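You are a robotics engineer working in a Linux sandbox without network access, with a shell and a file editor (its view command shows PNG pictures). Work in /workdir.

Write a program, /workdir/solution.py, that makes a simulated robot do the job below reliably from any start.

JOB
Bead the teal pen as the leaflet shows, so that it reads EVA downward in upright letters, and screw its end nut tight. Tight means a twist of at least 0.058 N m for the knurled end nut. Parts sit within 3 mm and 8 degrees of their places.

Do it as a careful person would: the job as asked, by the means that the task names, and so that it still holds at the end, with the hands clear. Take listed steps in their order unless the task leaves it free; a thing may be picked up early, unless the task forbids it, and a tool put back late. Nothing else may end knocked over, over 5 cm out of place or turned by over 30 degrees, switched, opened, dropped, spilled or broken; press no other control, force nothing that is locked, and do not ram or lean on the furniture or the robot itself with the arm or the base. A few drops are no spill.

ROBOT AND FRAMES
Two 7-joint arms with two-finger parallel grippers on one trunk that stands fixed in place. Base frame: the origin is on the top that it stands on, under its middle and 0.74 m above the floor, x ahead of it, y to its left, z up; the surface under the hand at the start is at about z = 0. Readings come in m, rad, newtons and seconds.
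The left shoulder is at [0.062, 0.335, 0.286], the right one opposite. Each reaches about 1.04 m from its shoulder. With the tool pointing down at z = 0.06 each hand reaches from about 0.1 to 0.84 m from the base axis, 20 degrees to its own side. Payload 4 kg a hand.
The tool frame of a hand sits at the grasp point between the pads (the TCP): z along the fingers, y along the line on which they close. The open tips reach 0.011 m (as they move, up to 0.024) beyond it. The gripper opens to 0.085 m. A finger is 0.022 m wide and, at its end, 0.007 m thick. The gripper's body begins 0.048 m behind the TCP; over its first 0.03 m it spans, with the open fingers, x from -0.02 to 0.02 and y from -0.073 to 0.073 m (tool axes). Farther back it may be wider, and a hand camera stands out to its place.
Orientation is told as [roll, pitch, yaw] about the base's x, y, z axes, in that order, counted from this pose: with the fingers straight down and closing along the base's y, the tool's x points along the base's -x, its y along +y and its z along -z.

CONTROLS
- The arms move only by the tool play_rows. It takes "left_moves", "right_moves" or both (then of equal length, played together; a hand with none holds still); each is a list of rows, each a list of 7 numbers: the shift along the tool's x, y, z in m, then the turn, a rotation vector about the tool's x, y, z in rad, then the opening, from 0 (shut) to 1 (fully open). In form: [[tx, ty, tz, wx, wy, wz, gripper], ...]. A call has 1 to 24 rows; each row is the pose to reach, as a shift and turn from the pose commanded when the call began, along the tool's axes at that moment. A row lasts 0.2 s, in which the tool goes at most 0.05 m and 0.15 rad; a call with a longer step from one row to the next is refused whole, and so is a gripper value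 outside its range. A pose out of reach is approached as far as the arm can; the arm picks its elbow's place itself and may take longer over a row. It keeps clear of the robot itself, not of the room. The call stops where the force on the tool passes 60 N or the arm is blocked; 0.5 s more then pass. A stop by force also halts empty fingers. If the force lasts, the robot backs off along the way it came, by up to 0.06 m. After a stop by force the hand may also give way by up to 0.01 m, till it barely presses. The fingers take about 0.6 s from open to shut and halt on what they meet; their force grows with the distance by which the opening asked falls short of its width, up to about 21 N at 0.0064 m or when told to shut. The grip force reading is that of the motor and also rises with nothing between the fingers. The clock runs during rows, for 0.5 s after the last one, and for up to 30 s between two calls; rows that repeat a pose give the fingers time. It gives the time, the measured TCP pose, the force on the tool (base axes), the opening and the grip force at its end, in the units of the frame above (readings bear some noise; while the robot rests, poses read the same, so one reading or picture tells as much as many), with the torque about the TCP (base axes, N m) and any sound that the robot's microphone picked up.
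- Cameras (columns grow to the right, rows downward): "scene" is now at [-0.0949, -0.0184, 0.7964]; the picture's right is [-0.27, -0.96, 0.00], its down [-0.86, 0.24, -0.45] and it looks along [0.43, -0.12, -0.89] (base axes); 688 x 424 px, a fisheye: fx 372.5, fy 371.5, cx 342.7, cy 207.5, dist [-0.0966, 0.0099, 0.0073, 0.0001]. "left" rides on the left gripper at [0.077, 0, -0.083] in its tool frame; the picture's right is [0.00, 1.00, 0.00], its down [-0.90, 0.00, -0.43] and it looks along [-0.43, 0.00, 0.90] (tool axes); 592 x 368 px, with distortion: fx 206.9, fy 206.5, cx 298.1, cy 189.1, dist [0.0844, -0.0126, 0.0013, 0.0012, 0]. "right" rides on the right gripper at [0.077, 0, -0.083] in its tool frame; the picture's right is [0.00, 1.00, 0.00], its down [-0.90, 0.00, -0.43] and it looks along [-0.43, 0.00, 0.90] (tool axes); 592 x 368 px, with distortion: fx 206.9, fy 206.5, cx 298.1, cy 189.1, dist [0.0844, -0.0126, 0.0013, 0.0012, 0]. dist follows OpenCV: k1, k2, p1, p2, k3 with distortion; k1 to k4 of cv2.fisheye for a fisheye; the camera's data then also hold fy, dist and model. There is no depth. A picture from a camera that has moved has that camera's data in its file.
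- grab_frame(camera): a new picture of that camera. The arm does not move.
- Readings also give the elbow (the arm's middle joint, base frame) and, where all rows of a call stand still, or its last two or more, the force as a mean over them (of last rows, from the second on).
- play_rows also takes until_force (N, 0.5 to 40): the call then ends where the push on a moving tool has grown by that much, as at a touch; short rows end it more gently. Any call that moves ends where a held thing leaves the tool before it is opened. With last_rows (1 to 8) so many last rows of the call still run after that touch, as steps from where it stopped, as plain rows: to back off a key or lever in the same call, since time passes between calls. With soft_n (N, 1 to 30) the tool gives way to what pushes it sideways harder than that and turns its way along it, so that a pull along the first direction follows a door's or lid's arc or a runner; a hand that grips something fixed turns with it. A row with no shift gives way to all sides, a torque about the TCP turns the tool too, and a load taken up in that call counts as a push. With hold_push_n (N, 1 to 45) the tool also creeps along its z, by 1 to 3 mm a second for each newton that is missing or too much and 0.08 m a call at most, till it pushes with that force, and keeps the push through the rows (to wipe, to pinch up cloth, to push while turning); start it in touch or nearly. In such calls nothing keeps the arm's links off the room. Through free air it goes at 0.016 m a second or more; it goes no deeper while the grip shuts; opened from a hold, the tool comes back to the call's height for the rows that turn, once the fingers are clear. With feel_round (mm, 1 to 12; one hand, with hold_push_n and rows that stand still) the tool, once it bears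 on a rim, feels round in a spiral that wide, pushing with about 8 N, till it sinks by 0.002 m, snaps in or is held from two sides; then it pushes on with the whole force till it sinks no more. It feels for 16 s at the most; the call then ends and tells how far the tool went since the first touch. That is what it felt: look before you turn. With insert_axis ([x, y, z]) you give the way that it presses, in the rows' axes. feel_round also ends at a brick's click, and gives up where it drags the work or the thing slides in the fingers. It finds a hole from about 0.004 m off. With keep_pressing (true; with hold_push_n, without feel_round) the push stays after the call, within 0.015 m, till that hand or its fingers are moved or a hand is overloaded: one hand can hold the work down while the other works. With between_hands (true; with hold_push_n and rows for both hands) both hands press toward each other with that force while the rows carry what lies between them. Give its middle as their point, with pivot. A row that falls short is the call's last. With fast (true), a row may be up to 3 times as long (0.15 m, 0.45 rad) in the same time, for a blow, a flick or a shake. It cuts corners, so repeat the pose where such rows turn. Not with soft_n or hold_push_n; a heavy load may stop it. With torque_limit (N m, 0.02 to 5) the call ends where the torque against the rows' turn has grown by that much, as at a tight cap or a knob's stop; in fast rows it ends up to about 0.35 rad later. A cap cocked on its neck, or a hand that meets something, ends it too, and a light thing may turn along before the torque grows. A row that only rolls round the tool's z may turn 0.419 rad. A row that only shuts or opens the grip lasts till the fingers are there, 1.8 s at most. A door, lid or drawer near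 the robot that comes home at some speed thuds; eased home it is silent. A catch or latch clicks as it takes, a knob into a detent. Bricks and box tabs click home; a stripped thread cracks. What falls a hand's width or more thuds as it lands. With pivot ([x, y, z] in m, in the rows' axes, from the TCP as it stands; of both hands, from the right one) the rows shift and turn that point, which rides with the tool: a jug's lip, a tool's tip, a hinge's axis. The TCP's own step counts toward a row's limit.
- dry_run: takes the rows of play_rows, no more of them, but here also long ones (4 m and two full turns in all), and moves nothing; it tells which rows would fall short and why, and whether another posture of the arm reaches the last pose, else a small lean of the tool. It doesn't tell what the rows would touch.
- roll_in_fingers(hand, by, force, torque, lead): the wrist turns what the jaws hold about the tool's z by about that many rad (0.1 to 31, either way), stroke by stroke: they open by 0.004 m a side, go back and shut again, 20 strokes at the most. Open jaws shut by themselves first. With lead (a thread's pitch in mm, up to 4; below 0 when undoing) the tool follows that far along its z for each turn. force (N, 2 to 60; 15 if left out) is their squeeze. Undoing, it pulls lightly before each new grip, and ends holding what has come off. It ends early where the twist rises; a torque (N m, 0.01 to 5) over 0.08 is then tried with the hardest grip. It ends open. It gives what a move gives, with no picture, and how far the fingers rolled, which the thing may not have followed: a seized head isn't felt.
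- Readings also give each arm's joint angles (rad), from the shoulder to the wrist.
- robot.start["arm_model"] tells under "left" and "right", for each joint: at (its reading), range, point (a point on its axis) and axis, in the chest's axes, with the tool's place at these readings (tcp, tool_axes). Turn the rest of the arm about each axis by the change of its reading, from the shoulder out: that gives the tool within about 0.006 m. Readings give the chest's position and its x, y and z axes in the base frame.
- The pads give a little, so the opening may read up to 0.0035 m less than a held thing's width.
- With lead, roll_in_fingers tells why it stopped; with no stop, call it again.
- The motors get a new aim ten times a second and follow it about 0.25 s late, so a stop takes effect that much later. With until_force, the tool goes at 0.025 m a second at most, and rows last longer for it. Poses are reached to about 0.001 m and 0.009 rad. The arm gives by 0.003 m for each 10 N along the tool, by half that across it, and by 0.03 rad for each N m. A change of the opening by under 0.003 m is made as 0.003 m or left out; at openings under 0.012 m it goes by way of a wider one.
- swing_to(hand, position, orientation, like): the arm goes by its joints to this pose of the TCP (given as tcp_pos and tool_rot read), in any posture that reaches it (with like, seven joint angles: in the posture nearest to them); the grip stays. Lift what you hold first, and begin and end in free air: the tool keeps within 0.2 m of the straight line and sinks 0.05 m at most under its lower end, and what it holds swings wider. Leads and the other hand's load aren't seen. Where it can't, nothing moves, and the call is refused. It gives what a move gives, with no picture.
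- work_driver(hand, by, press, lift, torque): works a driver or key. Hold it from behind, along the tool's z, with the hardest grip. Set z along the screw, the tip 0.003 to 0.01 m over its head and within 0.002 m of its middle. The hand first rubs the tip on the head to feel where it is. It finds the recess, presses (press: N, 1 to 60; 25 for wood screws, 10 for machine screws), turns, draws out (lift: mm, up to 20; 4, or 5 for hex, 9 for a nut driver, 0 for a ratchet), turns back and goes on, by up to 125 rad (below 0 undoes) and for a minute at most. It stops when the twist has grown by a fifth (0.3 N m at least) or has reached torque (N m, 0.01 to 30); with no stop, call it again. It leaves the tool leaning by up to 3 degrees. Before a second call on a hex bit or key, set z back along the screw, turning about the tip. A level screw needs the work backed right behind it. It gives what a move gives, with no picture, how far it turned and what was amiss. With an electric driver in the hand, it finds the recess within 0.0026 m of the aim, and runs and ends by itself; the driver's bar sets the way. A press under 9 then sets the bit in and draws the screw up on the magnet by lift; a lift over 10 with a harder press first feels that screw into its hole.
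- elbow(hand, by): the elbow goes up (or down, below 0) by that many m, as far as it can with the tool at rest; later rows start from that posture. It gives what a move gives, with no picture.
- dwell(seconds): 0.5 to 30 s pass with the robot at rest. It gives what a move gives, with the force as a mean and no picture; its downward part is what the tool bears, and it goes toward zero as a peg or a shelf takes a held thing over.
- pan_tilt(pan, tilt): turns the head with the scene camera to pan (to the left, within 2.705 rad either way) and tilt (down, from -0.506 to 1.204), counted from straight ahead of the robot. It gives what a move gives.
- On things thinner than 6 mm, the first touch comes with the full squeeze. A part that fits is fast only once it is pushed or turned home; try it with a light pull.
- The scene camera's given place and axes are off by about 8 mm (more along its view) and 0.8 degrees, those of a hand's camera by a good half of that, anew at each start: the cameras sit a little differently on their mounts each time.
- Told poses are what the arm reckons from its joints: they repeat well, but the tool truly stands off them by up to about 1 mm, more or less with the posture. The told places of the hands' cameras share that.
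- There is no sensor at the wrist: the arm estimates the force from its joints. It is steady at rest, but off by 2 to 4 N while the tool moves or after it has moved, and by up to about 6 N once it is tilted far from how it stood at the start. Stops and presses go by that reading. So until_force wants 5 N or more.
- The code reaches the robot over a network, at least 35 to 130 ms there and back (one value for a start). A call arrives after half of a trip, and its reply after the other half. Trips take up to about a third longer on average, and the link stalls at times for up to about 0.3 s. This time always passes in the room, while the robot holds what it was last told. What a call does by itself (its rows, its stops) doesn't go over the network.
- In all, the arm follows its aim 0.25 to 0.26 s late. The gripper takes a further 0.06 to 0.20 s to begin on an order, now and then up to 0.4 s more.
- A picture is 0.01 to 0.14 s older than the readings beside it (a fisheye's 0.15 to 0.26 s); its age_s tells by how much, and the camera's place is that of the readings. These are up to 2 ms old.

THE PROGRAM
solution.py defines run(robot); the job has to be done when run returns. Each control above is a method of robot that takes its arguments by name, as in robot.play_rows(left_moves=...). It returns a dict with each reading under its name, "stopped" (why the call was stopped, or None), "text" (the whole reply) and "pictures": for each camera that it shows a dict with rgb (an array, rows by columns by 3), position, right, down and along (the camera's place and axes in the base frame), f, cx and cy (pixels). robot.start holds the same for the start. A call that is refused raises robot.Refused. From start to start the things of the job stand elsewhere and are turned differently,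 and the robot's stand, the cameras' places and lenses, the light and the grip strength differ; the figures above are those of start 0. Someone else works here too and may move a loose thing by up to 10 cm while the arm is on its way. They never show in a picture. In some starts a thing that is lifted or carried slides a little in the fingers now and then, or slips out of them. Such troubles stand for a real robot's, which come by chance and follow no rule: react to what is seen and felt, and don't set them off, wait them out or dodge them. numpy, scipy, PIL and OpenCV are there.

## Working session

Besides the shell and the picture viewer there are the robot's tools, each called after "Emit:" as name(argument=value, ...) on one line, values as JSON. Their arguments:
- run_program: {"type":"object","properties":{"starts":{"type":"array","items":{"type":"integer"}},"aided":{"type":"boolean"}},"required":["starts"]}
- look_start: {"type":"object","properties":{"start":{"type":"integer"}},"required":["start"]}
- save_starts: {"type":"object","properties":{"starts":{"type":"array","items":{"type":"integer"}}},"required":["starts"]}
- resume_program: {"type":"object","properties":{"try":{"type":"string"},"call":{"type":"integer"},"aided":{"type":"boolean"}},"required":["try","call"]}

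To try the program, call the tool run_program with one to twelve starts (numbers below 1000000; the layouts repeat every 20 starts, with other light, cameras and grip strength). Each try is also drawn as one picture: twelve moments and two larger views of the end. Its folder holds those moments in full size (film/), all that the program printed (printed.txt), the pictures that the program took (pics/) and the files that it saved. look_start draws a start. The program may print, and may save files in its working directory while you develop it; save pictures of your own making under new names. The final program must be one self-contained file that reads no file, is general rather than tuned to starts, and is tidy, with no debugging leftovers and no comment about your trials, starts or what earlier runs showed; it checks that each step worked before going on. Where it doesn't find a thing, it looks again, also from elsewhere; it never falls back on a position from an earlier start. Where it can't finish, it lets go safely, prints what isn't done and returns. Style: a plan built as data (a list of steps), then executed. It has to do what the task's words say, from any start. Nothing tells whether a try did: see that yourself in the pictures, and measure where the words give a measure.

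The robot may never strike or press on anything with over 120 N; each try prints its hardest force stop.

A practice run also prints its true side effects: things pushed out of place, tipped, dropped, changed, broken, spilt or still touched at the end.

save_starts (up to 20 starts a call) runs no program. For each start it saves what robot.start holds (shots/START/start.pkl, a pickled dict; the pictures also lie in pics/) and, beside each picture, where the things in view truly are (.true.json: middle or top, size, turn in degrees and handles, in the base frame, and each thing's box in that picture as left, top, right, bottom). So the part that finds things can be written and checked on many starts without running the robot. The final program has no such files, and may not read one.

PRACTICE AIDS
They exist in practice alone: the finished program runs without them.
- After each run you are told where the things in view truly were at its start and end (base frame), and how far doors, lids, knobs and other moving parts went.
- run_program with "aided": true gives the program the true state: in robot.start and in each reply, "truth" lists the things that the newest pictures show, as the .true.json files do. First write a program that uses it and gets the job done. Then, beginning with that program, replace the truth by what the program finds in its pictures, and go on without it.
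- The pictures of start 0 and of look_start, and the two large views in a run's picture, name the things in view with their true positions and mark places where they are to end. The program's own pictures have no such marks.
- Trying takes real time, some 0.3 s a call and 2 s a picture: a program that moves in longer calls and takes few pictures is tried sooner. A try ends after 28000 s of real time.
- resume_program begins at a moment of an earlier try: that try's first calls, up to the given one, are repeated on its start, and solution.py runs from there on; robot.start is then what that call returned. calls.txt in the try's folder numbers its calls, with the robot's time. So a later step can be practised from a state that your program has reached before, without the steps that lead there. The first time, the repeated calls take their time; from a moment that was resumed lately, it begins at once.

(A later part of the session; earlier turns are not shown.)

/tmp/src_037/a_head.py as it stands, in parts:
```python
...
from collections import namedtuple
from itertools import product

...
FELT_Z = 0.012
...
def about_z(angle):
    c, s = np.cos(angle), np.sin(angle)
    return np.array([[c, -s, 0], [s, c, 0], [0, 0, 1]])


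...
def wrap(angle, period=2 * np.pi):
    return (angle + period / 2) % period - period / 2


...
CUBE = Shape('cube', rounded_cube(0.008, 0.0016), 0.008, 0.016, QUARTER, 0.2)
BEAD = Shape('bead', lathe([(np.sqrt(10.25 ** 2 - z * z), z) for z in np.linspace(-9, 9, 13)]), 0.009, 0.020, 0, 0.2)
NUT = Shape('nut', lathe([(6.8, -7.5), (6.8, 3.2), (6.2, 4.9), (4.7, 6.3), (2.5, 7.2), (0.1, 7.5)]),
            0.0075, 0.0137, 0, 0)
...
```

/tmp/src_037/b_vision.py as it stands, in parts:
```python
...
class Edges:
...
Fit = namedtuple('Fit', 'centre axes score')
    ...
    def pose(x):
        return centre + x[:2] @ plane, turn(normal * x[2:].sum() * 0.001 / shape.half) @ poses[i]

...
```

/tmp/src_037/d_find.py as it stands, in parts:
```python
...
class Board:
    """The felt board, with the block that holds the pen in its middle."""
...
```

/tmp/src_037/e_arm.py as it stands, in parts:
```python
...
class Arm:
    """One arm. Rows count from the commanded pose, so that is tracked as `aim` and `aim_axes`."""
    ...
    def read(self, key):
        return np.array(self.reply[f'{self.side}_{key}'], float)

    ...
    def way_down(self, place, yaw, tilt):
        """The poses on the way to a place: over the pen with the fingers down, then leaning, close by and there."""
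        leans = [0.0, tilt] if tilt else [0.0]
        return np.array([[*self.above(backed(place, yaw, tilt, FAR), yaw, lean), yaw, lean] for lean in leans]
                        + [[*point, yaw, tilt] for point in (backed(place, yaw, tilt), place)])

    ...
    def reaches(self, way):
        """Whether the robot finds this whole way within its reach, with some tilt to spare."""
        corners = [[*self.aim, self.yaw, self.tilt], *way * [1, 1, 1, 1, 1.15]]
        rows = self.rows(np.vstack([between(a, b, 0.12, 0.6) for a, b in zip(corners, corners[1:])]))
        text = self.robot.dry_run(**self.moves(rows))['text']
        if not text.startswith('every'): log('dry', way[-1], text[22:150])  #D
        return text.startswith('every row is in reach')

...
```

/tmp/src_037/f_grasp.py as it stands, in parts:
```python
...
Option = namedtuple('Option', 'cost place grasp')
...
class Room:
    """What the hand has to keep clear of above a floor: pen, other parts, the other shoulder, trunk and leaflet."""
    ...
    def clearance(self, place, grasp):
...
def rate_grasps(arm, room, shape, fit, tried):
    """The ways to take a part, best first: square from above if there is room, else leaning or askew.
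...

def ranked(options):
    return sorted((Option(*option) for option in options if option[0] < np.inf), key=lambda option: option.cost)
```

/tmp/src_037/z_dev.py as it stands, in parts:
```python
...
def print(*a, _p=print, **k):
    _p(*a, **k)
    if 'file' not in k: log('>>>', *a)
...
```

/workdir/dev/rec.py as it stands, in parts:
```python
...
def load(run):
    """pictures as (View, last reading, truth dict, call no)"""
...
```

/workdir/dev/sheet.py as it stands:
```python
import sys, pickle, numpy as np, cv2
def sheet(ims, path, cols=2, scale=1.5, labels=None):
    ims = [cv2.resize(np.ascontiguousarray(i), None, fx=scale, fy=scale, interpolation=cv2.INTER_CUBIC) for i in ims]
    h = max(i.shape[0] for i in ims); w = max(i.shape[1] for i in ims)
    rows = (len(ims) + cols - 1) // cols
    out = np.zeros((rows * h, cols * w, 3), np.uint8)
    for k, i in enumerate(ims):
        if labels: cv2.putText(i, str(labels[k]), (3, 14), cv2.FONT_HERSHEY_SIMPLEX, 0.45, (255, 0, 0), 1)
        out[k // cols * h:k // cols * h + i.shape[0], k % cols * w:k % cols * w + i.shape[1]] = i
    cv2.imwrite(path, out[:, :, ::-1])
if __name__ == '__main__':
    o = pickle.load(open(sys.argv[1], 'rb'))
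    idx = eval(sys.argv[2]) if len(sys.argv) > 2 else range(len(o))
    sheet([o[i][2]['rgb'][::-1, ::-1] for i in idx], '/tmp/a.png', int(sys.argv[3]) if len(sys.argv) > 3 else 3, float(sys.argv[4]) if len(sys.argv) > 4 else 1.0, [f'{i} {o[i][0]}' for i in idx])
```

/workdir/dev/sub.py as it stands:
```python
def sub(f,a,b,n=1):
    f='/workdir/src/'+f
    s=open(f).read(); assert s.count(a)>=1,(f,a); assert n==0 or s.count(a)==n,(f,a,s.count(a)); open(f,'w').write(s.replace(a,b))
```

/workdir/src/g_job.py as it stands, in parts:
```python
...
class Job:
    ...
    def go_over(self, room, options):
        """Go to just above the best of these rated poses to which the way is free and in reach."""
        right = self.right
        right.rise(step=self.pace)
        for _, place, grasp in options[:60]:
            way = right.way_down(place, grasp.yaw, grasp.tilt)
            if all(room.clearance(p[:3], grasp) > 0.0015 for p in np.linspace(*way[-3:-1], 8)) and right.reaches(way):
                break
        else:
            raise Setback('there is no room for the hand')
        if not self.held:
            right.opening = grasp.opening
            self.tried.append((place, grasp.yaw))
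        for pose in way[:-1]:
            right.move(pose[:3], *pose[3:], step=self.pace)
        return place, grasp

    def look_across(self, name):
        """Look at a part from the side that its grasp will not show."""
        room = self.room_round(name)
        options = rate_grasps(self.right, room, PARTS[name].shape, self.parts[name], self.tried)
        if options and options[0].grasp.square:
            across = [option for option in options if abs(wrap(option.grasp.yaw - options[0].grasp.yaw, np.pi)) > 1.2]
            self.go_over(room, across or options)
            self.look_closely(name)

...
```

```bash
cd /workdir && cat > /tmp/a15.py <<'E'
exec(open('/workdir/dev/rec.py').read())
P,rec=load('037_start168')
start,_=pickle.load(open('runs/037_start168/rec.pkl','rb'))
class R: pass
r=R(); r.start=start
arm=Arm(r,'right'); left=Arm(r,'left')
v,last,T,c=P[54]
print({k:np.round(t['centre'],4) for k,t in T.items()})
board=Board(np.array(T['grey']['centre'])*[1,1,0],0.0); board.stack_top=0.166
room=Room(board,[T[n]['centre'] for n in ['green','blue'] if n in T],left.shoulder,FELT_Z)
fit=Fit(np.array(T['knurled']['centre']),np.eye(3),2)
o=rate_grasps(arm,room,NUT,fit,[])
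print(len(o), arm.shoulder,left.shoulder)
def ok(p,g):
    way=arm.way_down(p,g.yaw,g.tilt)
    return min(room.clearance(q[:3],g) for q in np.linspace(*way[-3:-1],8))
for c,p,g in o[:15]: print(round(c,1),np.array(g),round(room.clearance(p,g)*1e3,1),round(ok(p,g)*1e3,1))
across=[x for x in o if abs(wrap(x.grasp.yaw-o[0].grasp.yaw,np.pi))>1.2]
print('across',len(across))
for c,p,g in across[:15]: print(round(c,1),np.array(g),round(room.clearance(p,g)*1e3,1),round(ok(p,g)*1e3,1))
print(sum(ok(p,g)>0.0015 for c,p,g in across[:60]),sum(ok(p,g)>0.0015 for c,p,g in across),sum(ok(p,g)>0.0015 for c,p,g in o[:60]))
E
python3 /tmp/a15.py
```

```text
{'yellow': array([0.32, 0.03, 0.11]), 'pink': array([0.31, 0.03, 0.12]), 'white': array([0.31, 0.03, 0.14]), 'purple': array([0.31, 0.03, 0.16]), 'knurled': array([0.17, 0.21, 0.02]), 'teal': array([0.31, 0.03, 0.09]), 'grey': array([0.32, 0.03, 0.03]), 'green': array([0.35, 0.16, 0.02]), 'leaflet': array([0.58, 0.02, 0.13]), 'blue': array([ 0.36, -0.18,  0.02]), 'second': array([0.73, 0.51, 0.64])}
239 [ 0.06 -0.33  0.29] [0.07 0.33 0.29]
1.4 [-3.93  0.    0.    0.03  1.    0.  ] 11.7 11.7
1.5 [-4.19  0.    0.    0.03  1.    0.  ] 7.8 7.8
2.4 [-3.93  0.    0.    0.02  1.    0.  ] 11.7 11.7
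2.5 [-4.19  0.    0.    0.02  1.    0.  ] 7.8 7.8
5.1 [-3.67  0.    0.    0.03  1.    0.  ] 4.7 4.7
6.1 [-3.67  0.    0.    0.02  1.    0.  ] 4.7 4.7
7.9 [-3.14 -0.2   0.    0.03  0.    0.  ] 9.2 9.2
8.1 [-3.67  0.    0.01  0.03  0.    0.  ] 9.7 9.7
8.1 [-3.67 -0.2   0.    0.03  0.    0.  ] 14.8 14.8
8.2 [-3.93  0.    0.01  0.03  0.    0.  ] 16.7 16.7
8.3 [-4.19  0.    0.01  0.03  0.    0.  ] 12.8 12.8
8.5 [-3.93 -0.2   0.    0.03  0.    0.  ] 21.6 21.6
8.6 [-0.    0.6   0.    0.03  0.    0.  ] 11.2 11.2
8.7 [-3.14 -0.2   0.01  0.03  0.    0.  ] 9.2 9.2
8.7 [-3.14 -0.4   0.    0.03  0.    0.  ] 9.2 9.2
across 27
9.9 [-2.36  0.    0.    0.03  1.    0.  ] 2.9 -0.3
11.3 [-2.36 -0.4   0.    0.03  0.    0.  ] 5.1 1.1
12.8 [-2.36  0.2  -0.01  0.03  0.    0.  ] 4.9 -0.3
12.8 [-2.36  0.2   0.    0.03  0.    0.  ] 4.5 -0.7
13.1 [-2.36 -0.4   0.01  0.03  0.    0.  ] 4.7 1.9
13.6 [-2.36 -0.4  -0.01  0.03  0.    0.  ] 4.5 0.3
14.1 [-2.36 -0.2   0.01  0.03  0.    0.  ] 4.0 -0.7
14.1 [-2.36 -0.4   0.01  0.02  0.    0.  ] 4.7 0.0
14.4 [-2.36 -0.2   0.    0.03  0.    0.  ] 3.6 -0.6
14.6 [-2.36  0.2   0.01  0.03  0.    0.  ] 4.1 -0.8
15.0 [-2.36 -0.4   0.    0.02  0.    0.  ] 4.0 -0.9
15.2 [-2.36  0.4   0.01  0.03  0.    0.  ] 4.6 -16.5
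15.5 [-2.36  0.4   0.    0.03  0.    0.  ] 4.2 -21.9
16.2 [-2.36  0.4   0.01  0.02  0.    0.  ] 4.6 -16.5
16.4 [-2.36 -0.2  -0.01  0.03  0.    0.  ] 3.3 -0.9
1 1 60
```

```bash
cd /workdir && cat > /tmp/e1.py <<'E'
exec(open('/workdir/dev/sub.py').read())
sub('a_head.py','from itertools import product','from itertools import islice, product')
sub('g_job.py','''        for _, place, grasp in options[:60]:
            way = right.way_down(place, grasp.yaw, grasp.tilt)
            if all(room.clearance(p[:3], grasp) > 0.0015 for p in np.linspace(*way[-3:-1], 8)) and right.reaches(way):
                break
''','''        for place, grasp, way in islice(free_ways(right, room, options), 60):
            if right.reaches(way):
                break
''')
sub('g_job.py','''            across = [option for option in options if abs(wrap(option.grasp.yaw - options[0].grasp.yaw, np.pi)) > 1.2]
            self.go_over(room, across or options)
''','''            yaw = options[0].grasp.yaw
            self.go_over(room, ranked((cost - 60 * min(abs(wrap(grasp.yaw - yaw, np.pi)), 1.2), place, grasp)
                                      for cost, place, grasp in options))
''')
sub('f_grasp.py','''def ranked(options):
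    return sorted((Option(*option) for option in options if option[0] < np.inf), key=lambda option: option.cost)
''','''def ranked(options):
    return sorted((Option(*option) for option in options if option[0] < np.inf), key=lambda option: option.cost)


def free_ways(arm, room, options):
    """Those options to which the hand can come down without touching anything, each with its way."""
    for _, place, grasp in options:
        way = arm.way_down(place, grasp.yaw, grasp.tilt)
        if all(room.clearance(pose[:3], grasp) > 0.0015 for pose in np.linspace(*way[-3:-1], 8)):
            yield place, grasp, way
''')
E
python3 /tmp/e1.py && cat > /tmp/a16.py <<'E'
exec(open('/workdir/dev/rec.py').read())
import os
start,_=pickle.load(open('runs/037_start168/rec.pkl','rb'))
class R: pass
r=R(); r.start=start
arm=Arm(r,'right'); left=Arm(r,'left')
rng=np.random.default_rng(0)
seen={}
for run in sorted(os.listdir('runs')):
    if run[:3] not in ('032','033'): continue
    s=int(run.split('start')[1])%20
    if s in seen: continue
    P,rec=load(run); T={}
    for i in range(4,-1,-1): T.update(P[i][2])
    seen[s]=T
pickle.dump(seen,open('/tmp/layouts.pkl','wb'))
order=[('yellow',CUBE,0.1),('pink',CUBE,0.116),('white',CUBE,0.132),('purple',BEAD,0.148),('knurled',NUT,0.166)]
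for s,T in sorted(seen.items()):
    out=[]
    for i,(k,shape,top) in enumerate(order):
      res=[]
      for rep in range(2):
        n=lambda: np.r_[rng.uniform(-0.003,0.003,2),0]
        board=Board(np.array(T['grey']['centre'])*[1,1,0]+n(),0.0); board.stack_top=top
        room=Room(board,[T[m]['centre'] for m in [o[0] for o in order[i+1:]]+['green','blue']],left.shoulder,FELT_Z)
        o=rate_grasps(arm,room,shape,Fit(np.array(T[k]['centre'])+n(),about_z(np.radians(T[k]['yaw']) if shape is CUBE else 0),2),[])
        fw=list(islice(free_ways(arm,room,o),20))
        t='NONE' if not fw else ('s' if fw[0][1].square else f't{fw[0][1].tilt:.1f}')+(f'/{len(fw)}' if len(fw)<20 else '')
        if shape is NUT and fw:
            yaw=o[0].grasp.yaw
            a=next(free_ways(arm,room,ranked((c-60*min(abs(wrap(g.yaw-yaw,np.pi)),1.2),p,g) for c,p,g in o)))
            t+=f' x{np.degrees(abs(wrap(a[1].yaw-yaw,np.pi))):.0f} t{a[1].tilt:.1f}'
        res.append(t)
      out.append(','.join(res))
    print(s,out)
E
time python3 /tmp/a16.py
```

```text
0 ['s,s', 's,s', 's,s', 't-0.4,t0.6', 's x75 t0.0,s x75 t0.0']
1 ['s,s', 's,s', 't-0.4,s', 's,s', 's x75 t0.0,s x75 t0.0']
2 ['t0.6,t-0.2', 't-0.6,t-0.6', 's,s', 's,s', 's x75 t0.0,s x75 t0.0']
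3 ['s,s', 's,s', 's,s', 's,s', 's x75 t0.0,s x75 t0.0']
4 ['s,s', 's,s', 's,s', 's,s', 's x75 t0.0,s x75 t0.0']
5 ['t0.6,t0.6', 's,s', 's,s', 's,s', 's x75 t0.0,s x75 t0.0']
6 ['s,s', 's,s', 't0.6,t-0.6', 's,s', 's x75 t0.0,s x75 t0.0']
7 ['s,s', 's,s', 's,s', 's,s', 't0.4 x75 t-0.4,t0.4 x75 t-0.4']
8 ['s,s', 's,s', 't0.2,s', 's,s', 's x60 t-0.6,s x90 t-0.4']
9 ['s,s', 't-0.2,s', 's,s', 's,s', 's x75 t0.0,s x75 t0.0']
10 ['s,s', 's,s', 's,s', 's,s', 's x75 t0.0,s x75 t0.0']
11 ['s,s', 's,s', 's,s', 's,s', 's x75 t0.0,s x75 t0.0']
12 ['s,s', 's,s', 't-0.4,t-0.6', 's,s', 't-0.4 x75 t-0.6,t0.2 x75 t-0.4']
13 ['s,s', 't-0.4/18,t-0.6', 't-0.2,t-0.2', 's,s', 's x75 t0.0,s x75 t0.0']
14 ['t0.4,t0.6', 's,s', 's,s', 't0.4,t0.4', 's x75 t0.0,s x90 t0.0']
15 ['t-0.4,t-0.2', 't0.2,t0.2', 's,s', 's,s', 's x75 t0.0,s x75 t0.0']
16 ['t0.6,t0.0', 's,s', 't0.6,t0.6', 's,s', 't-0.4 x75 t0.4,t-0.4 x90 t0.4']
17 ['s,s', 's,s', 's,s', 's,s', 's x75 t0.0,s x75 t0.0']
18 ['s,s', 's,s', 's,s', 't0.6,t0.6', 's x75 t0.0,s x75 t0.0']
19 ['s,s', 's,s', 's,s', 's,s', 's x75 t0.0,s x75 t0.0']
real	1m43.385s
user	1m31.211s
sys	0m1.191s
```

```bash
cd /workdir && cp -r src /tmp/src_038 && python3 build.py final && awk 'length>120{print FILENAME": "FNR": "length}' solution.py; grep -n "log(\|#D\|truth\|open(" solution.py; python3 - <<'E'
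import ast,re
src=open('/workdir/solution.py').read()
t=ast.parse(src)
names=set()
for n in ast.walk(t):
    if isinstance(n,(ast.FunctionDef,ast.ClassDef)): names.add(n.name)
    elif isinstance(n,ast.Name) and isinstance(n.ctx,ast.Store): names.add(n.id)
    elif isinstance(n,ast.alias): names.add(n.asname or n.name)
    elif isinstance(n,ast.Attribute) and isinstance(n.ctx,ast.Store): names.add(n.attr)
for k in sorted(names):
    if len(re.findall(r'\b'+k+r'\b',src))<2: print('unused',k)
# unused locals
for f in ast.walk(t):
    if isinstance(f,ast.FunctionDef):
        st={n.id for n in ast.walk(f) if isinstance(n,ast.Name) and isinstance(n.ctx,ast.Store)}|{a.arg for a in f.args.args}
        ld={n.id for n in ast.walk(f) if isinstance(n,ast.Name) and isinstance(n.ctx,ast.Load)}
        u=st-ld-{'_','self'}
        if u: print(f.name,u)
E
cat src/b_vision.py src/d_find.py src/d_read.py
```

```text
1542 lines
381:    red = np.log(rgb[..., 0] / rgb[..., 1])
409:    ratio = np.log((pixels + 8) / felt)
430:    ratio = np.log((cv2.GaussianBlur(rgb, (0, 0), 1) + 8) / (felt + 8))
432:    bright = ratio.mean(2) / np.clip(0.8 * np.log(263 / (felt.mean(2) + 8)), 0.1, 0.45)
493:    ratio = np.log(rgb / np.nanmedian(rgb[on_board], 0))
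566:    darkness = np.where(hidden, np.nan, -np.log(view.rgb.max(2) + 10)).astype(np.float32)
588:    brightness = np.where(hidden, np.nan, np.log(view.rgb.max(2) + 10)).astype(np.float32)


# -------------------------------------------------------------------- camera

CAMERA_PLACE = np.array([0.0766, 0, -0.0825])
CAMERA_AXES = Rotation.from_matrix([[0, -0.9026, -0.4305], [1, 0, 0], [0, -0.4305, 0.9026]]).as_matrix()


class View:
    """A picture from a hand camera, with the pose of that hand."""

    def __init__(self, picture, opening, mount):
        self.rgb = picture['rgb'].astype(np.float32)
        self.opening = opening
        self.lens = np.array([[picture['f'], 0, picture['cx']], [0, picture['fy'], picture['cy']], [0, 0, 1]])
        self.dist = np.array(picture['dist'], float)
        axes = np.column_stack([picture[key] for key in ('right', 'down', 'along')])
        self.told_axes = Rotation.from_matrix(axes).as_matrix()
        self.told_place = np.array(picture['position'], float)
        self.tool_axes = self.told_axes @ CAMERA_AXES.T
        self.tool_place = self.told_place - self.tool_axes @ CAMERA_PLACE
        self.set_mount(mount)

    def set_mount(self, mount):
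        """The mount is the camera's shift and turn from its told pose."""
        self.place = self.told_place + self.told_axes @ mount[:3]
        self.axes = self.told_axes @ turn(mount[3:])

    def project(self, points):
        c = (points - self.place) @ self.axes
        depth = np.maximum(c[..., 2], 1e-4)
        x, y = c[..., 0] / depth, c[..., 1] / depth
        k1, k2, p1, p2, k3 = self.dist
        r2 = np.minimum(x * x + y * y, 4.0)
        gain = 1 + r2 * (k1 + r2 * (k2 + r2 * k3))
        u = x * gain + 2 * p1 * x * y + p2 * (r2 + 2 * x * x)
        v = y * gain + p1 * (r2 + 2 * y * y) + 2 * p2 * x * y
        return np.stack([u, v], -1) * np.diag(self.lens)[:2] + self.lens[:2, 2]

    def ray(self, pixel):
        x, y = cv2.undistortPointsIter(np.reshape(pixel, (1, 1, 2)).astype(float), self.lens, self.dist,
                                       None, None, (3, 30, 1e-9)).ravel()
        return unit(self.axes @ [x, y, 1])

    def on_plane(self, pixel, point, normal=UP):
        ray = self.ray(pixel)
        return self.place + ray * ((point - self.place) @ normal) / (ray @ normal)

    def sample(self, points, image=None):
        """The picture's values at a grid of points; NaN outside of it."""
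        uv = self.project(points).astype(np.float32)
        return cv2.remap(self.rgb if image is None else image, uv[..., 0], uv[..., 1], cv2.INTER_LINEAR,
                         borderValue=(np.nan,) * 3)

    def covered(self, solids):
        """Mask of the pixels that show any of these convex solids."""
        mask = np.zeros(self.rgb.shape[:2], np.uint8)
        for points in solids:
            uv = np.clip(self.project(points[(points - self.place) @ self.axes[:, 2] > 0.005]), -2000, 2000)
            if len(uv) > 2:
                cv2.fillConvexPoly(mask, cv2.convexHull(np.round(uv * 8).astype(np.int32)), 1, shift=3)
        return mask > 0


def triangulate(lines):
    """The point nearest to these lines, each given by two points."""
    across = [np.eye(3) - np.outer(unit(b - a), unit(b - a)) for a, b in lines]
    return np.linalg.solve(sum(across), sum(m @ a for m, (a, _) in zip(across, lines)))


def calibrate(sightings):
    """The mount under which sightings (landmark, view, pixel, height) from several poses agree."""
    marks = np.array([s[0] for s in sightings])
    views = {id(s[1]): s[1] for s in sightings}.values()
    spread = np.array([0.004] * 3 + [0.008] * 3)

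    def misfit(x):
        for view in views:
            view.set_mount(x * spread)
        places = np.array([view.on_plane(pixel, z * UP)[:2] for _, view, pixel, z in sightings])
        for mark in set(marks):
            places[marks == mark] -= places[marks == mark].mean(0)
        return np.r_[places.ravel() / 0.0003, x / 2]

    best = least_squares(misfit, np.zeros(6), loss='soft_l1', diff_step=None)
    return best.x * spread, 0.0003 * np.median(np.abs(misfit(best.x)[:-6]))


# ----------------------------------------------------------- fitting outlines

def outline(uv, count):
    """Evenly spaced points on the convex hull of these pixels, and their outward normals."""
    hull = cv2.convexHull(uv.astype(np.float32))[:, 0].astype(float)
    hull = np.vstack([hull, hull[:1]])
    along = np.r_[0, np.cumsum(np.hypot(*np.diff(hull, axis=0).T))]
    steps = along[np.argmin(hull[:, 1] + 1e-3 * hull[:, 0])] + np.arange(count) * along[-1] / count

    def at(t):
        return np.column_stack([np.interp(t % along[-1], along, hull[:, i]) for i in (0, 1)])

    edge = at(steps + 0.5) - at(steps - 0.5)
    return at(steps), np.column_stack([edge[:, 1], -edge[:, 0]]) / np.hypot(*edge.T)[:, None]


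class Edges:
    """Gradients of brightness and colour round a pixel, relative to the local brightness."""
    ZOOM = 3

    def __init__(self, view, pixel, reach, brightness=0.5):
        reach = int(min(reach, 150))
        self.corner = np.round(pixel) - reach
        patch = cv2.getRectSubPix(view.rgb, (2 * reach + 1,) * 2, tuple(np.round(pixel)))
        patch = cv2.resize(patch, None, fx=self.ZOOM, fy=self.ZOOM, interpolation=cv2.INTER_CUBIC)
        patch = cv2.GaussianBlur(patch, (0, 0), 0.5 * self.ZOOM)
        tint = np.median(patch.reshape(-1, 3), 0) + 1
        patch *= tint.mean() / tint
        grey = patch.mean(2, keepdims=True)
        values = np.dstack([brightness * grey, patch - grey])
        level = (cv2.GaussianBlur(grey, (0, 0), 3 * self.ZOOM)[..., None] + 15) * 0.02 / self.ZOOM
        self.gradients = [np.gradient(values, axis=axis) / level for axis in (1, 0)]

    def across(self, uv, normals):
        q = ((uv - self.corner + 0.5) * self.ZOOM - 0.5).astype(np.float32).reshape(-1, len(normals), 2)
        du, dv = (cv2.remap(g, q[..., 0], q[..., 1], cv2.INTER_LINEAR) for g in self.gradients)
        return du * normals[:, :1] + dv * normals[:, 1:]

    def strength(self, uv, normals):
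        return np.log1p(np.linalg.norm(self.across(uv, normals), axis=-1)).mean(1)


def outline_score(view, edges, shape, centre, axes, shifts=np.zeros((1, 2))):
    """How well the picture's edges follow the shape in this pose, for each shift in pixels."""
    uv, normals = outline(view.project(centre + shape.points @ axes.T), 48)
    score = edges.strength(uv + shifts[:, None], normals)
    if shape.holed:
        uv, normals = outline(view.project(centre + ring(HOLE_RADIUS, shape.half, 12) @ axes.T), 12)
        score += shape.holed * np.log1p(np.maximum(edges.across(uv + shifts[:, None], normals)[..., 0], 0)).mean(1)
    return score


def polish(cost, size):
    """Minimum of the cost near zero; its arguments count in about pixels."""
    simplex = np.vstack([np.zeros(size), 0.5 * np.eye(size)]) - 0.12
    best = minimize(cost, np.zeros(size), method='Nelder-Mead',
                    options=dict(initial_simplex=simplex, xatol=0.03, fatol=1e-3, maxfev=40 * size))
    return best.x, best.fun


Fit = namedtuple('Fit', 'centre axes score')


def fit_shape(view, shape, centre, reach, poses, normal=UP, free_turn=True):
    """Slide the shape in the plane through `centre`, in each of the poses, onto the picture's edges."""
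    pixel = view.project(centre)
    scale = np.linalg.norm(view.project(centre + 0.001 * view.axes[:, 0]) - pixel) / 0.001
    size = np.abs(view.project(centre + shape.points) - pixel).max()
    edges = Edges(view, pixel, 1.4 * size + reach * scale + 4)
    steps = np.linspace(-reach * scale, reach * scale, int(min(reach * scale / 0.35 + 2, 41)))
    shifts = np.stack(np.meshgrid(steps, steps), -1).reshape(-1, 2)
    scores = np.array([outline_score(view, edges, shape, centre, axes, shifts) for axes in poses])
    i, j = np.unravel_index(scores.argmax(), scores.shape)
    centre = view.on_plane(pixel + shifts[j], centre, normal)
    plane = np.linalg.svd(normal[None])[2][1:] / scale

    def pose(x):
        return centre + x[:2] @ plane, turn(normal * x[2:].sum() * 0.001 / shape.half) @ poses[i]

    x, cost = polish(lambda x: -outline_score(view, edges, shape, *pose(x))[0], 3 if free_turn else 2)
    return Fit(*pose(x), -cost)


def fit_upright(view, shape, place, reach, foot=None):
    """Fit a shape that stands near this place, on what is under it or at the height `foot`."""
    centre = at_height(place, (floor_under(place) if foot is None else foot) + shape.half)
    poses = [about_z(a) for a in np.arange(0, shape.period + 1e-6, 0.001 / shape.half)]
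    return fit_shape(view, shape, centre, reach, poses, free_turn=shape.period > 0)


# ------------------------------------------------------------ finding things

class Board:
    """The felt board, with the block that holds the pen in its middle."""

    def __init__(self, centre, yaw):
        self.stack_top = COLLAR_TOP
        self.place(centre, yaw)

    def place(self, centre, yaw):
        self.centre, self.yaw, self.axes = at_height(centre, 0), yaw, about_z(yaw)

    def to_base(self, local):
        return self.centre + np.asarray(local, float) @ self.axes.T

    def to_local(self, points):
        return (points - self.centre) @ self.axes

    def nearest_on_felt(self, point, margin):
        return self.to_base([*np.clip(self.to_local(point)[:2], margin - FELT_HALF, FELT_HALF - margin), FELT_Z])

    def solids(self, margin):
        """The block, the pen with what is on it, and the rod."""
        def column(radius, low, high):
            return self.to_base(np.vstack([ring(radius + margin, z, 12) for z in np.linspace(low, high + margin, 8)]))

        block = np.sign(BLOCK.points) * (BLOCK_HALF + margin) + (FELT_Z + BLOCK.half) * UP
        stack = COLLAR_RADIUS if self.stack_top <= COLLAR_TOP else STACK_RADIUS
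        return [self.to_base(block), column(COLLAR_RADIUS, FELT_Z, COLLAR_TOP),
                column(stack, COLLAR_TOP, self.stack_top), column(ROD_RADIUS, COLLAR_TOP, ROD_TOP)]


def find_block(view):
    """Fit the block where a patch of its size is redder than its surroundings; None if there is none."""
    x, y = np.meshgrid(np.arange(0.1, 0.56, 0.002), np.arange(-0.45, 0.45, 0.002), indexing='ij')
    rgb = view.sample(np.dstack([x, y, np.full_like(x, BLOCK_TOP)])) + 10
    red = np.log(rgb[..., 0] / rgb[..., 1])
    beside = cv2.blur(np.nan_to_num(red, nan=1), (15, 15))
    around = np.sort([np.roll(beside, step, axis) for axis in (0, 1) for step in (-30, 30)], 0)[2]
    contrast = cv2.blur(np.nan_to_num(red, nan=-1), (25, 21)) - around
    contrast[:30] = contrast[-30:] = 0
    best = np.unravel_index(contrast.argmax(), contrast.shape)
    fit = fit_upright(view, BLOCK, (x[best], y[best]), 0.025, FELT_Z)
    return fit if contrast[best] > 0.12 and fit.score > 1.45 else None


def hidden_pixels(view, board):
    """Pixels that show the robot's own fingers, the block or the pen."""
    fingers = [view.tool_place + solid * [1.15, 1, 1] @ view.tool_axes.T
               for solid in hand_solids(view.opening)[:5]]
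    own = cv2.dilate(view.covered(fingers).astype(np.uint8), np.ones((7, 7), np.uint8)) > 0
    return own | view.covered(board.solids(0.002))


def colour_of(view, board, shape, fit, hidden):
    """Redness, yellowness and brightness of a fitted part against the felt near it, and their weight."""
    body = shape.points @ fit.axes.T
    inside = view.covered([fit.centre + 0.9 * body]) & ~(hidden & (fit.centre[2] < BLOCK_TOP))
    near = fit.centre if floor_under(fit.centre) else board.nearest_on_felt(fit.centre, 0.035)
    around = view.covered([near + 3 * body]) & ~view.covered([fit.centre + 1.5 * body]) & ~hidden
    if inside.sum() < 10 or around.sum() < 10:
        return np.zeros(3), 0.0
    felt = np.median(view.rgb[around], 0) + 8
    pixels = view.rgb[inside]
    ratio = np.log((pixels + 8) / felt)
    light = ratio.mean(1)
    weight = (np.clip((252 - pixels.max(1)) / 12, 0, 1) * (light > np.percentile(light, 20))) + 0.01
    tint = np.average(ratio[:, :2] - ratio[:, 1:], 0, weight)
    return np.r_[tint, np.percentile(light, 70)], float(weight.mean())


def blobs(view, board, hidden):
    """Places on the felt where something stands out by colour or brightness, strongest first."""
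    x, y = np.meshgrid(*(np.arange(-half, half, 0.001) for half in FELT_HALF + 0.01), indexing='ij')
    grid = board.to_base(np.dstack([x, y, np.full_like(x, FELT_Z + CUBE.half)]))
    behind = board.to_local(view.place + (grid - view.place) * (view.place[2] - FELT_Z - 0.002)
                            / (view.place[2] - grid[..., 2:]))
    rgb = view.sample(grid, np.where(hidden[..., None], np.nan, view.rgb).astype(np.float32))
    seen = np.isfinite(rgb).all(2) & (np.abs(behind[..., :2]) < FELT_HALF - 0.003).all(2)
    if seen.sum() < 1000:
        return []
    nearest = distance_transform_edt(~cv2.erode(seen.astype(np.uint8), np.ones((9, 9))).astype(bool),
                                     return_distances=False, return_indices=True)
    rgb = np.nan_to_num(rgb)
    felt = cv2.medianBlur(cv2.blur(rgb[tuple(nearest)], (3, 3)).astype(np.uint8), 51).astype(np.float32)
    ratio = np.log((cv2.GaussianBlur(rgb, (0, 0), 1) + 8) / (felt + 8))
    colour = np.hypot(ratio[..., 0] - ratio[..., 1], ratio[..., 1] - ratio[..., 2]) / 0.25
    bright = ratio.mean(2) / np.clip(0.8 * np.log(263 / (felt.mean(2) + 8)), 0.1, 0.45)
    seen = cv2.erode(seen.astype(np.uint8), np.ones((3, 3))) > 0
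    strength = cv2.GaussianBlur(np.minimum(np.maximum(colour, bright), 1.3) * seen, (0, 0), 4)
    peaks = (strength >= cv2.dilate(strength, np.ones((17, 17)))) & (strength > 0.4)
    return list(grid[peaks][np.argsort(-strength[peaks])][:12])


def colour_misfit(part, colour, weight):
    """Squared distance of a colour from the part's; glare (a low weight) may have paled it."""
    tint = part.colour[:2]
    share = np.clip(colour[:2] @ tint / (tint @ tint), 0.3 + 0.5 * weight, 1.2)
    return (min(np.sum((colour[:2] - share * tint) ** 2) / 0.05 ** 2, 25)
            + min((colour[2] - part.colour[2]) ** 2 / 0.17 ** 2, 6))


Sighting = namedtuple('Sighting', 'view place fits costs weight')


def sight(view, board, place, hidden):
    """Fit every kind of part at this place and rate how well each one matches."""
    fits = {shape.name: fit_upright(view, shape, place, 0.007) for shape in (CUBE, BEAD, NUT)}
    colours = {shape.name: colour_of(view, board, shape, fits[shape.name], hidden) for shape in (CUBE, BEAD, NUT)}
    kind = max(fits, key=lambda k: fits[k].score)
    if fits[kind].score < 1.4 or not colours[kind][1]:
        return None
    costs = {name: colour_misfit(part, *colours[part.shape.name])
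             + min((fits[kind].score - fits[part.shape.name].score) / 0.05, 6) for name, part in PARTS.items()}
    return Sighting(view, fits[kind].centre, fits, costs, colours[kind][1])


def identify(views, board, names, known):
    """Match the things that lie on the felt with these names.

    Gives the sightings of each name that was found, and the places of all that was seen.
    """
    groups = []
    for view in views:
        hidden = hidden_pixels(view, board)
        places = blobs(view, board, hidden | view.covered([board.to_base(BLOCK.points + BLOCK_TOP * UP)]))
        for seen in filter(None, (sight(view, board, place, hidden) for place in places)):
            group = next((g for g in groups if apart(g[0].place, seen.place) < 0.009), None)
            if group is None:
                groups.append([seen])
            elif group[-1].view is not view:
                group.append(seen)
    costs = np.full((len(names), len(groups) + len(names)), 12.0)
    for i, name in enumerate(names):
        for j, group in enumerate(groups):
            stayed = name in known and apart(known[name].centre, group[0].place) < 0.006
            costs[i, j] = (np.average([s.costs[name] for s in group], weights=[s.weight for s in group])
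                           - 0.5 * (len(group) - 1) - 5 * stayed)
    found = {names[i]: groups[j] for i, j in zip(*linear_sum_assignment(costs)) if j < len(groups)}
    return found, [group[0].place for group in groups]


def strays(view, board, part):
    """Places on the table round the board that have about the part's tint, best first."""
    x, y = np.meshgrid(np.arange(0.04, 0.56, 0.002), np.arange(-0.6, 0.6, 0.002), indexing='ij')
    grid = np.dstack([x, y, np.full_like(x, part.shape.half)])
    rgb = view.sample(grid) + 8
    on_board = (np.abs(board.to_local(grid)[..., :2]) < FELT_HALF).all(2)
    ratio = np.log(rgb / np.nanmedian(rgb[on_board], 0))
    misfit = np.linalg.norm(ratio[..., :2] - ratio[..., 1:] - part.colour[:2], axis=2)
    misfit = cv2.blur(np.where(on_board | np.isnan(misfit), 1, misfit), (6, 6))
    lows = (misfit <= cv2.erode(misfit, np.ones((15, 15)))) & (misfit < 0.1 + 0.5 * np.linalg.norm(part.colour[:2]))
    return grid[lows][np.argsort(misfit[lows])][:5]


def find_astray(views, board, part):
    """The fit of a part that has fallen onto the block or rolled off the board, if two of the views agree on it."""
    shape, seen = part.shape, []
    for view in views:
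        hidden = hidden_pixels(view, board)
        places = [*board.to_base(ring(0.022, BLOCK_TOP + 0.01, 14)), *strays(view, board, part)]
        for fit in (fit_upright(view, shape, place, 0.007) for place in places):
            colour, weight = colour_of(view, board, shape, fit, hidden)
            if fit.score > 1.7 and weight and colour_misfit(part, colour, weight) < 14:
                seen.append((view, fit))
    agreed = [fit for view, fit in seen
              if any(other is not view and apart(fit.centre, same.centre) < 0.004 for other, same in seen)]
    log('astray', len(seen), [(round(float(f.score), 2), np.round(f.centre, 3).tolist()) for f in agreed][:4])  #D
    return max(agreed, key=lambda fit: fit.score, default=None)


def find_rod(views, board, guess, length):
    """The tip of the rod and the score of its fit, from the top `length` of it in several views."""
    guess, foot = at_height(guess, ROD_TOP), board.centre + (FELT_Z + BLOCK.half) * UP
    steps = np.arange(-0.0044, 0.0045, 0.0002)
    tips = guess + np.stack(np.meshgrid(steps, steps, [0.0]), -1).reshape(-1, 3)
    shares = np.linspace(0.001, length, 12) / (ROD_TOP - foot[2])
    axes = tips[:, None] + shares[:, None] * (foot - tips)[:, None]
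    scores = np.zeros(len(tips))
    for view in views:
        edges = Edges(view, view.project(guess - length / 2 * UP), 45, brightness=1.0)
        side = unit(np.cross(guess - view.place, UP))
        along = unit(view.project(guess - 0.001 * UP) - view.project(guess))
        normals = np.tile([along[1], -along[0]], (len(shares), 1))
        for sign in (1, -1):
            scores += edges.strength(view.project(axes + sign * ROD_RADIUS * side), normals) / (2 * len(views))
    return tips[scores.argmax()], scores.max()


# ------------------------------------------------- telling which way is up

LEANS = 0.45
HOLE_PROBES = np.vstack([ring(0.0005, 0, 4), ring(0.0013, 0, 8), ring(0.0033, 0, 12)])


def lies(axes):
    return lean_of(axes) > LEANS


def ink(strokes, u, v, width):
    """How dark these strokes (in mm) make the points u, v of a face."""
    points = np.stack([u, v], -1) * 1000
    gaps = []
    for start, end in np.reshape(strokes, (-1, 2, 2)):
        along = np.clip((points - start) @ (end - start) / (np.sum((end - start) ** 2) + 1e-9), 0, 1)
        gaps.append(np.linalg.norm(points - start - along[..., None] * (end - start), axis=-1))
    return np.exp(-(np.min(gaps, 0) / width) ** 2)


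def likeness(darkness, pattern, u, v):
    """Correlation of a face with a pattern, apart from smooth shading."""
    seen = np.isfinite(darkness)
    if seen.mean() < 0.7:
        return 0.0
    shading = np.column_stack([term[seen] for term in (u ** 0, u, v)])
    a, b = (x[seen] - shading @ np.linalg.lstsq(shading, x[seen], rcond=None)[0] for x in (darkness, pattern))
    return a @ b / (np.linalg.norm(a) * np.linalg.norm(b) + 1e-9)


def read_cube(view, fit, letter, hidden):
    """The fit, turned so that its z is the letter's up; a letter that reads well adds to its score."""
    u, v = np.meshgrid(*[np.linspace(-0.005, 0.005, 21)] * 2)
    darkness = np.where(hidden, np.nan, -np.log(view.rgb.max(2) + 10)).astype(np.float32)
    heading = yaw_of(fit.axes)
    poses = [leaning(heading + k * QUARTER, lean) for k, lean in
             [(0, 0), (0, np.pi), (0, QUARTER), (1, QUARTER), (2, QUARTER), (3, QUARTER)]]
    scores = np.zeros(len(poses))
    for normal in np.vstack([poses[0].T, -poses[0].T]):
        facing = normal @ unit(view.place - fit.centre)
        if facing < 0.3:
            continue
        for i, axes in enumerate(poses):
            holed = abs(axes[:, 2] @ normal) > 0.5
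            up = axes[:, 1 if holed else 2]
            face = fit.centre + CUBE.half * normal + u[..., None] * np.cross(up, normal) + v[..., None] * up
            seen = view.sample(face, darkness)
            strokes, width = ((0, 0, 0, 0), 2.0) if holed else (LETTERS[letter], 1.1)
            scores[i] += facing * max(likeness(seen, ink(strokes, u + du, v + dv, width), u, v)
                                      for du, dv in product((-0.0005, 0, 0.0005), repeat=2))
    log('letter', scores)  #D
    return Fit(fit.centre, poses[scores.argmax()], fit.score + max(scores.max() - 0.5, 0))


def hole_contrast(view, probes, hidden):
    """How much the darker half of a hole stands out from its rim, for each placing of the probes."""
    brightness = np.where(hidden, np.nan, np.log(view.rgb.max(2) + 10)).astype(np.float32)
    inside, around = np.hsplit(view.sample(probes, brightness), 2)
    contrast = np.sort(around, 1)[:, :3].mean(1) - np.sort(inside, 1)[:, :6].mean(1)
    return np.where(np.isnan(inside + around).any(1), 0, contrast)


def find_hole(view, centre, expected, hidden):
    """The axes whose z runs through the bead's hole, and the hole's contrast."""
    poses = np.array([leaning(heading, lean) for lean in np.radians(np.arange(0, 121, 4))
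                      for heading in np.linspace(0, 2 * np.pi, int(90 * np.sin(lean)) + 1, endpoint=False)])
    poses = poses[poses[:, :, 2] @ unit(view.place - centre) > 0.35]
    contrast = hole_contrast(view, centre + (HOLE_PROBES + BEAD.half * UP) @ poses.transpose(0, 2, 1), hidden)
    best = np.argmax(contrast * (1 + 0.7 * (np.abs(poses[:, :, 2] @ expected) > 0.94)))
    log('hole', contrast[best], 'upright', contrast[poses[:, 2, 2] > 0.98].max(initial=0))  #D
    return poses[best], contrast[best]


def read_bead(view, fit, before, hidden):
    """The upright fit if the hole shows on top, else that of the bead on its side."""
    expected = before.axes[:, 2]
    axes, contrast = find_hole(view, fit.centre, expected, hidden)
    if not lies(axes) and contrast > 0.2:
        return fit
    centre = view.on_plane(view.project(fit.centre), (floor_under(fit.centre) + BEAD.width / 2) * UP)
    axes, contrast = find_hole(view, centre, expected, hidden)
    if contrast < 0.16 or not lies(axes):
        # No hole shows: an earlier reading holds unless this view is low and faces it; then seek farther round.
        sight_line = unit(view.place - centre)
        holds = lies(before.axes) and abs(expected[:2] @ sight_line[:2]) < 0.65
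        axes = before.axes if holds else leaning(heading_of(sight_line) + 1.15, QUARTER)
    return Fit(centre, axes, fit.score)


def nut_hole(view, fit, hidden):
    """The contrast of the nut's hole near where this fit has it."""
    steps = np.arange(-0.0025, 0.0026, 0.0005)
    places = np.array(list(product(steps, steps, [-NUT.half])))
    return hole_contrast(view, fit.centre + (places[:, None] + HOLE_PROBES) @ fit.axes.T, hidden).max()


def read_nut(view, fit, before, hidden):
    """The fit of the nut upright, on its head or on its side. Dome on, it looks upright: an earlier reading holds."""
    sight_line = heading_of(view.place - fit.centre)
    low = at_height(fit.centre, floor_under(fit.centre) + NUT.width / 2)
    headings = np.radians(np.arange(0, 360, 10))
    on_head = fit_shape(view, NUT, fit.centre, 0.004, [leaning(0, np.pi)], free_turn=False)
    hole_on = fit_shape(view, NUT, low, 0.004, [leaning(h, QUARTER) for h in headings if np.cos(h - sight_line) < -0.6])
    log('nut holes', nut_hole(view, on_head, hidden), nut_hole(view, hole_on, hidden))  #D
    if nut_hole(view, on_head, hidden) > (0.2 if before.axes[2, 2] < -0.5 else 0.4):
        return on_head
    if nut_hole(view, hole_on, hidden) > 0.25:
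        return hole_on
    lay = abs(before.axes[2, 2]) < 0.5
    poses = [leaning(h, QUARTER) for h in headings
             if abs(wrap(h - sight_line, np.pi)) > 0.6 or lay and abs(wrap(h - yaw_of(before.axes))) < 0.3]
    lying = fit_shape(view, NUT, low, 0.004, poses)
    log('nut', fit.score, lying.score)  #D
    return lying if lying.score - fit.score > (-0.11 if lay else 0.025) else fit


def fit_resting(view, part, before, hidden):
    """Fit a loose part, any way up, near an earlier fit; the z of the new fit is the part's up."""
    hidden = hidden & (before.centre[2] < BLOCK_TOP)
    fit = fit_upright(view, part.shape, before.centre, 0.006)
    if part.shape is CUBE:
        return read_cube(view, fit, part.letter, hidden)
    return (read_bead if part.shape is BEAD else read_nut)(view, fit, before, hidden)


def turned_by(shape, before, after):
    """The small turn about the vertical between two fits of a part; None if they lie in different ways."""
    lean = lean_of(after.axes)
    if abs(lean - lean_of(before.axes)) > LEANS:
        return None
    change = yaw_of(after.axes) - yaw_of(before.axes)
    if np.sin(lean) < 0.1:
        return wrap(change, QUARTER) if shape is CUBE else 0.0
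    return wrap(change) if abs(wrap(change)) < LEANS else None
```

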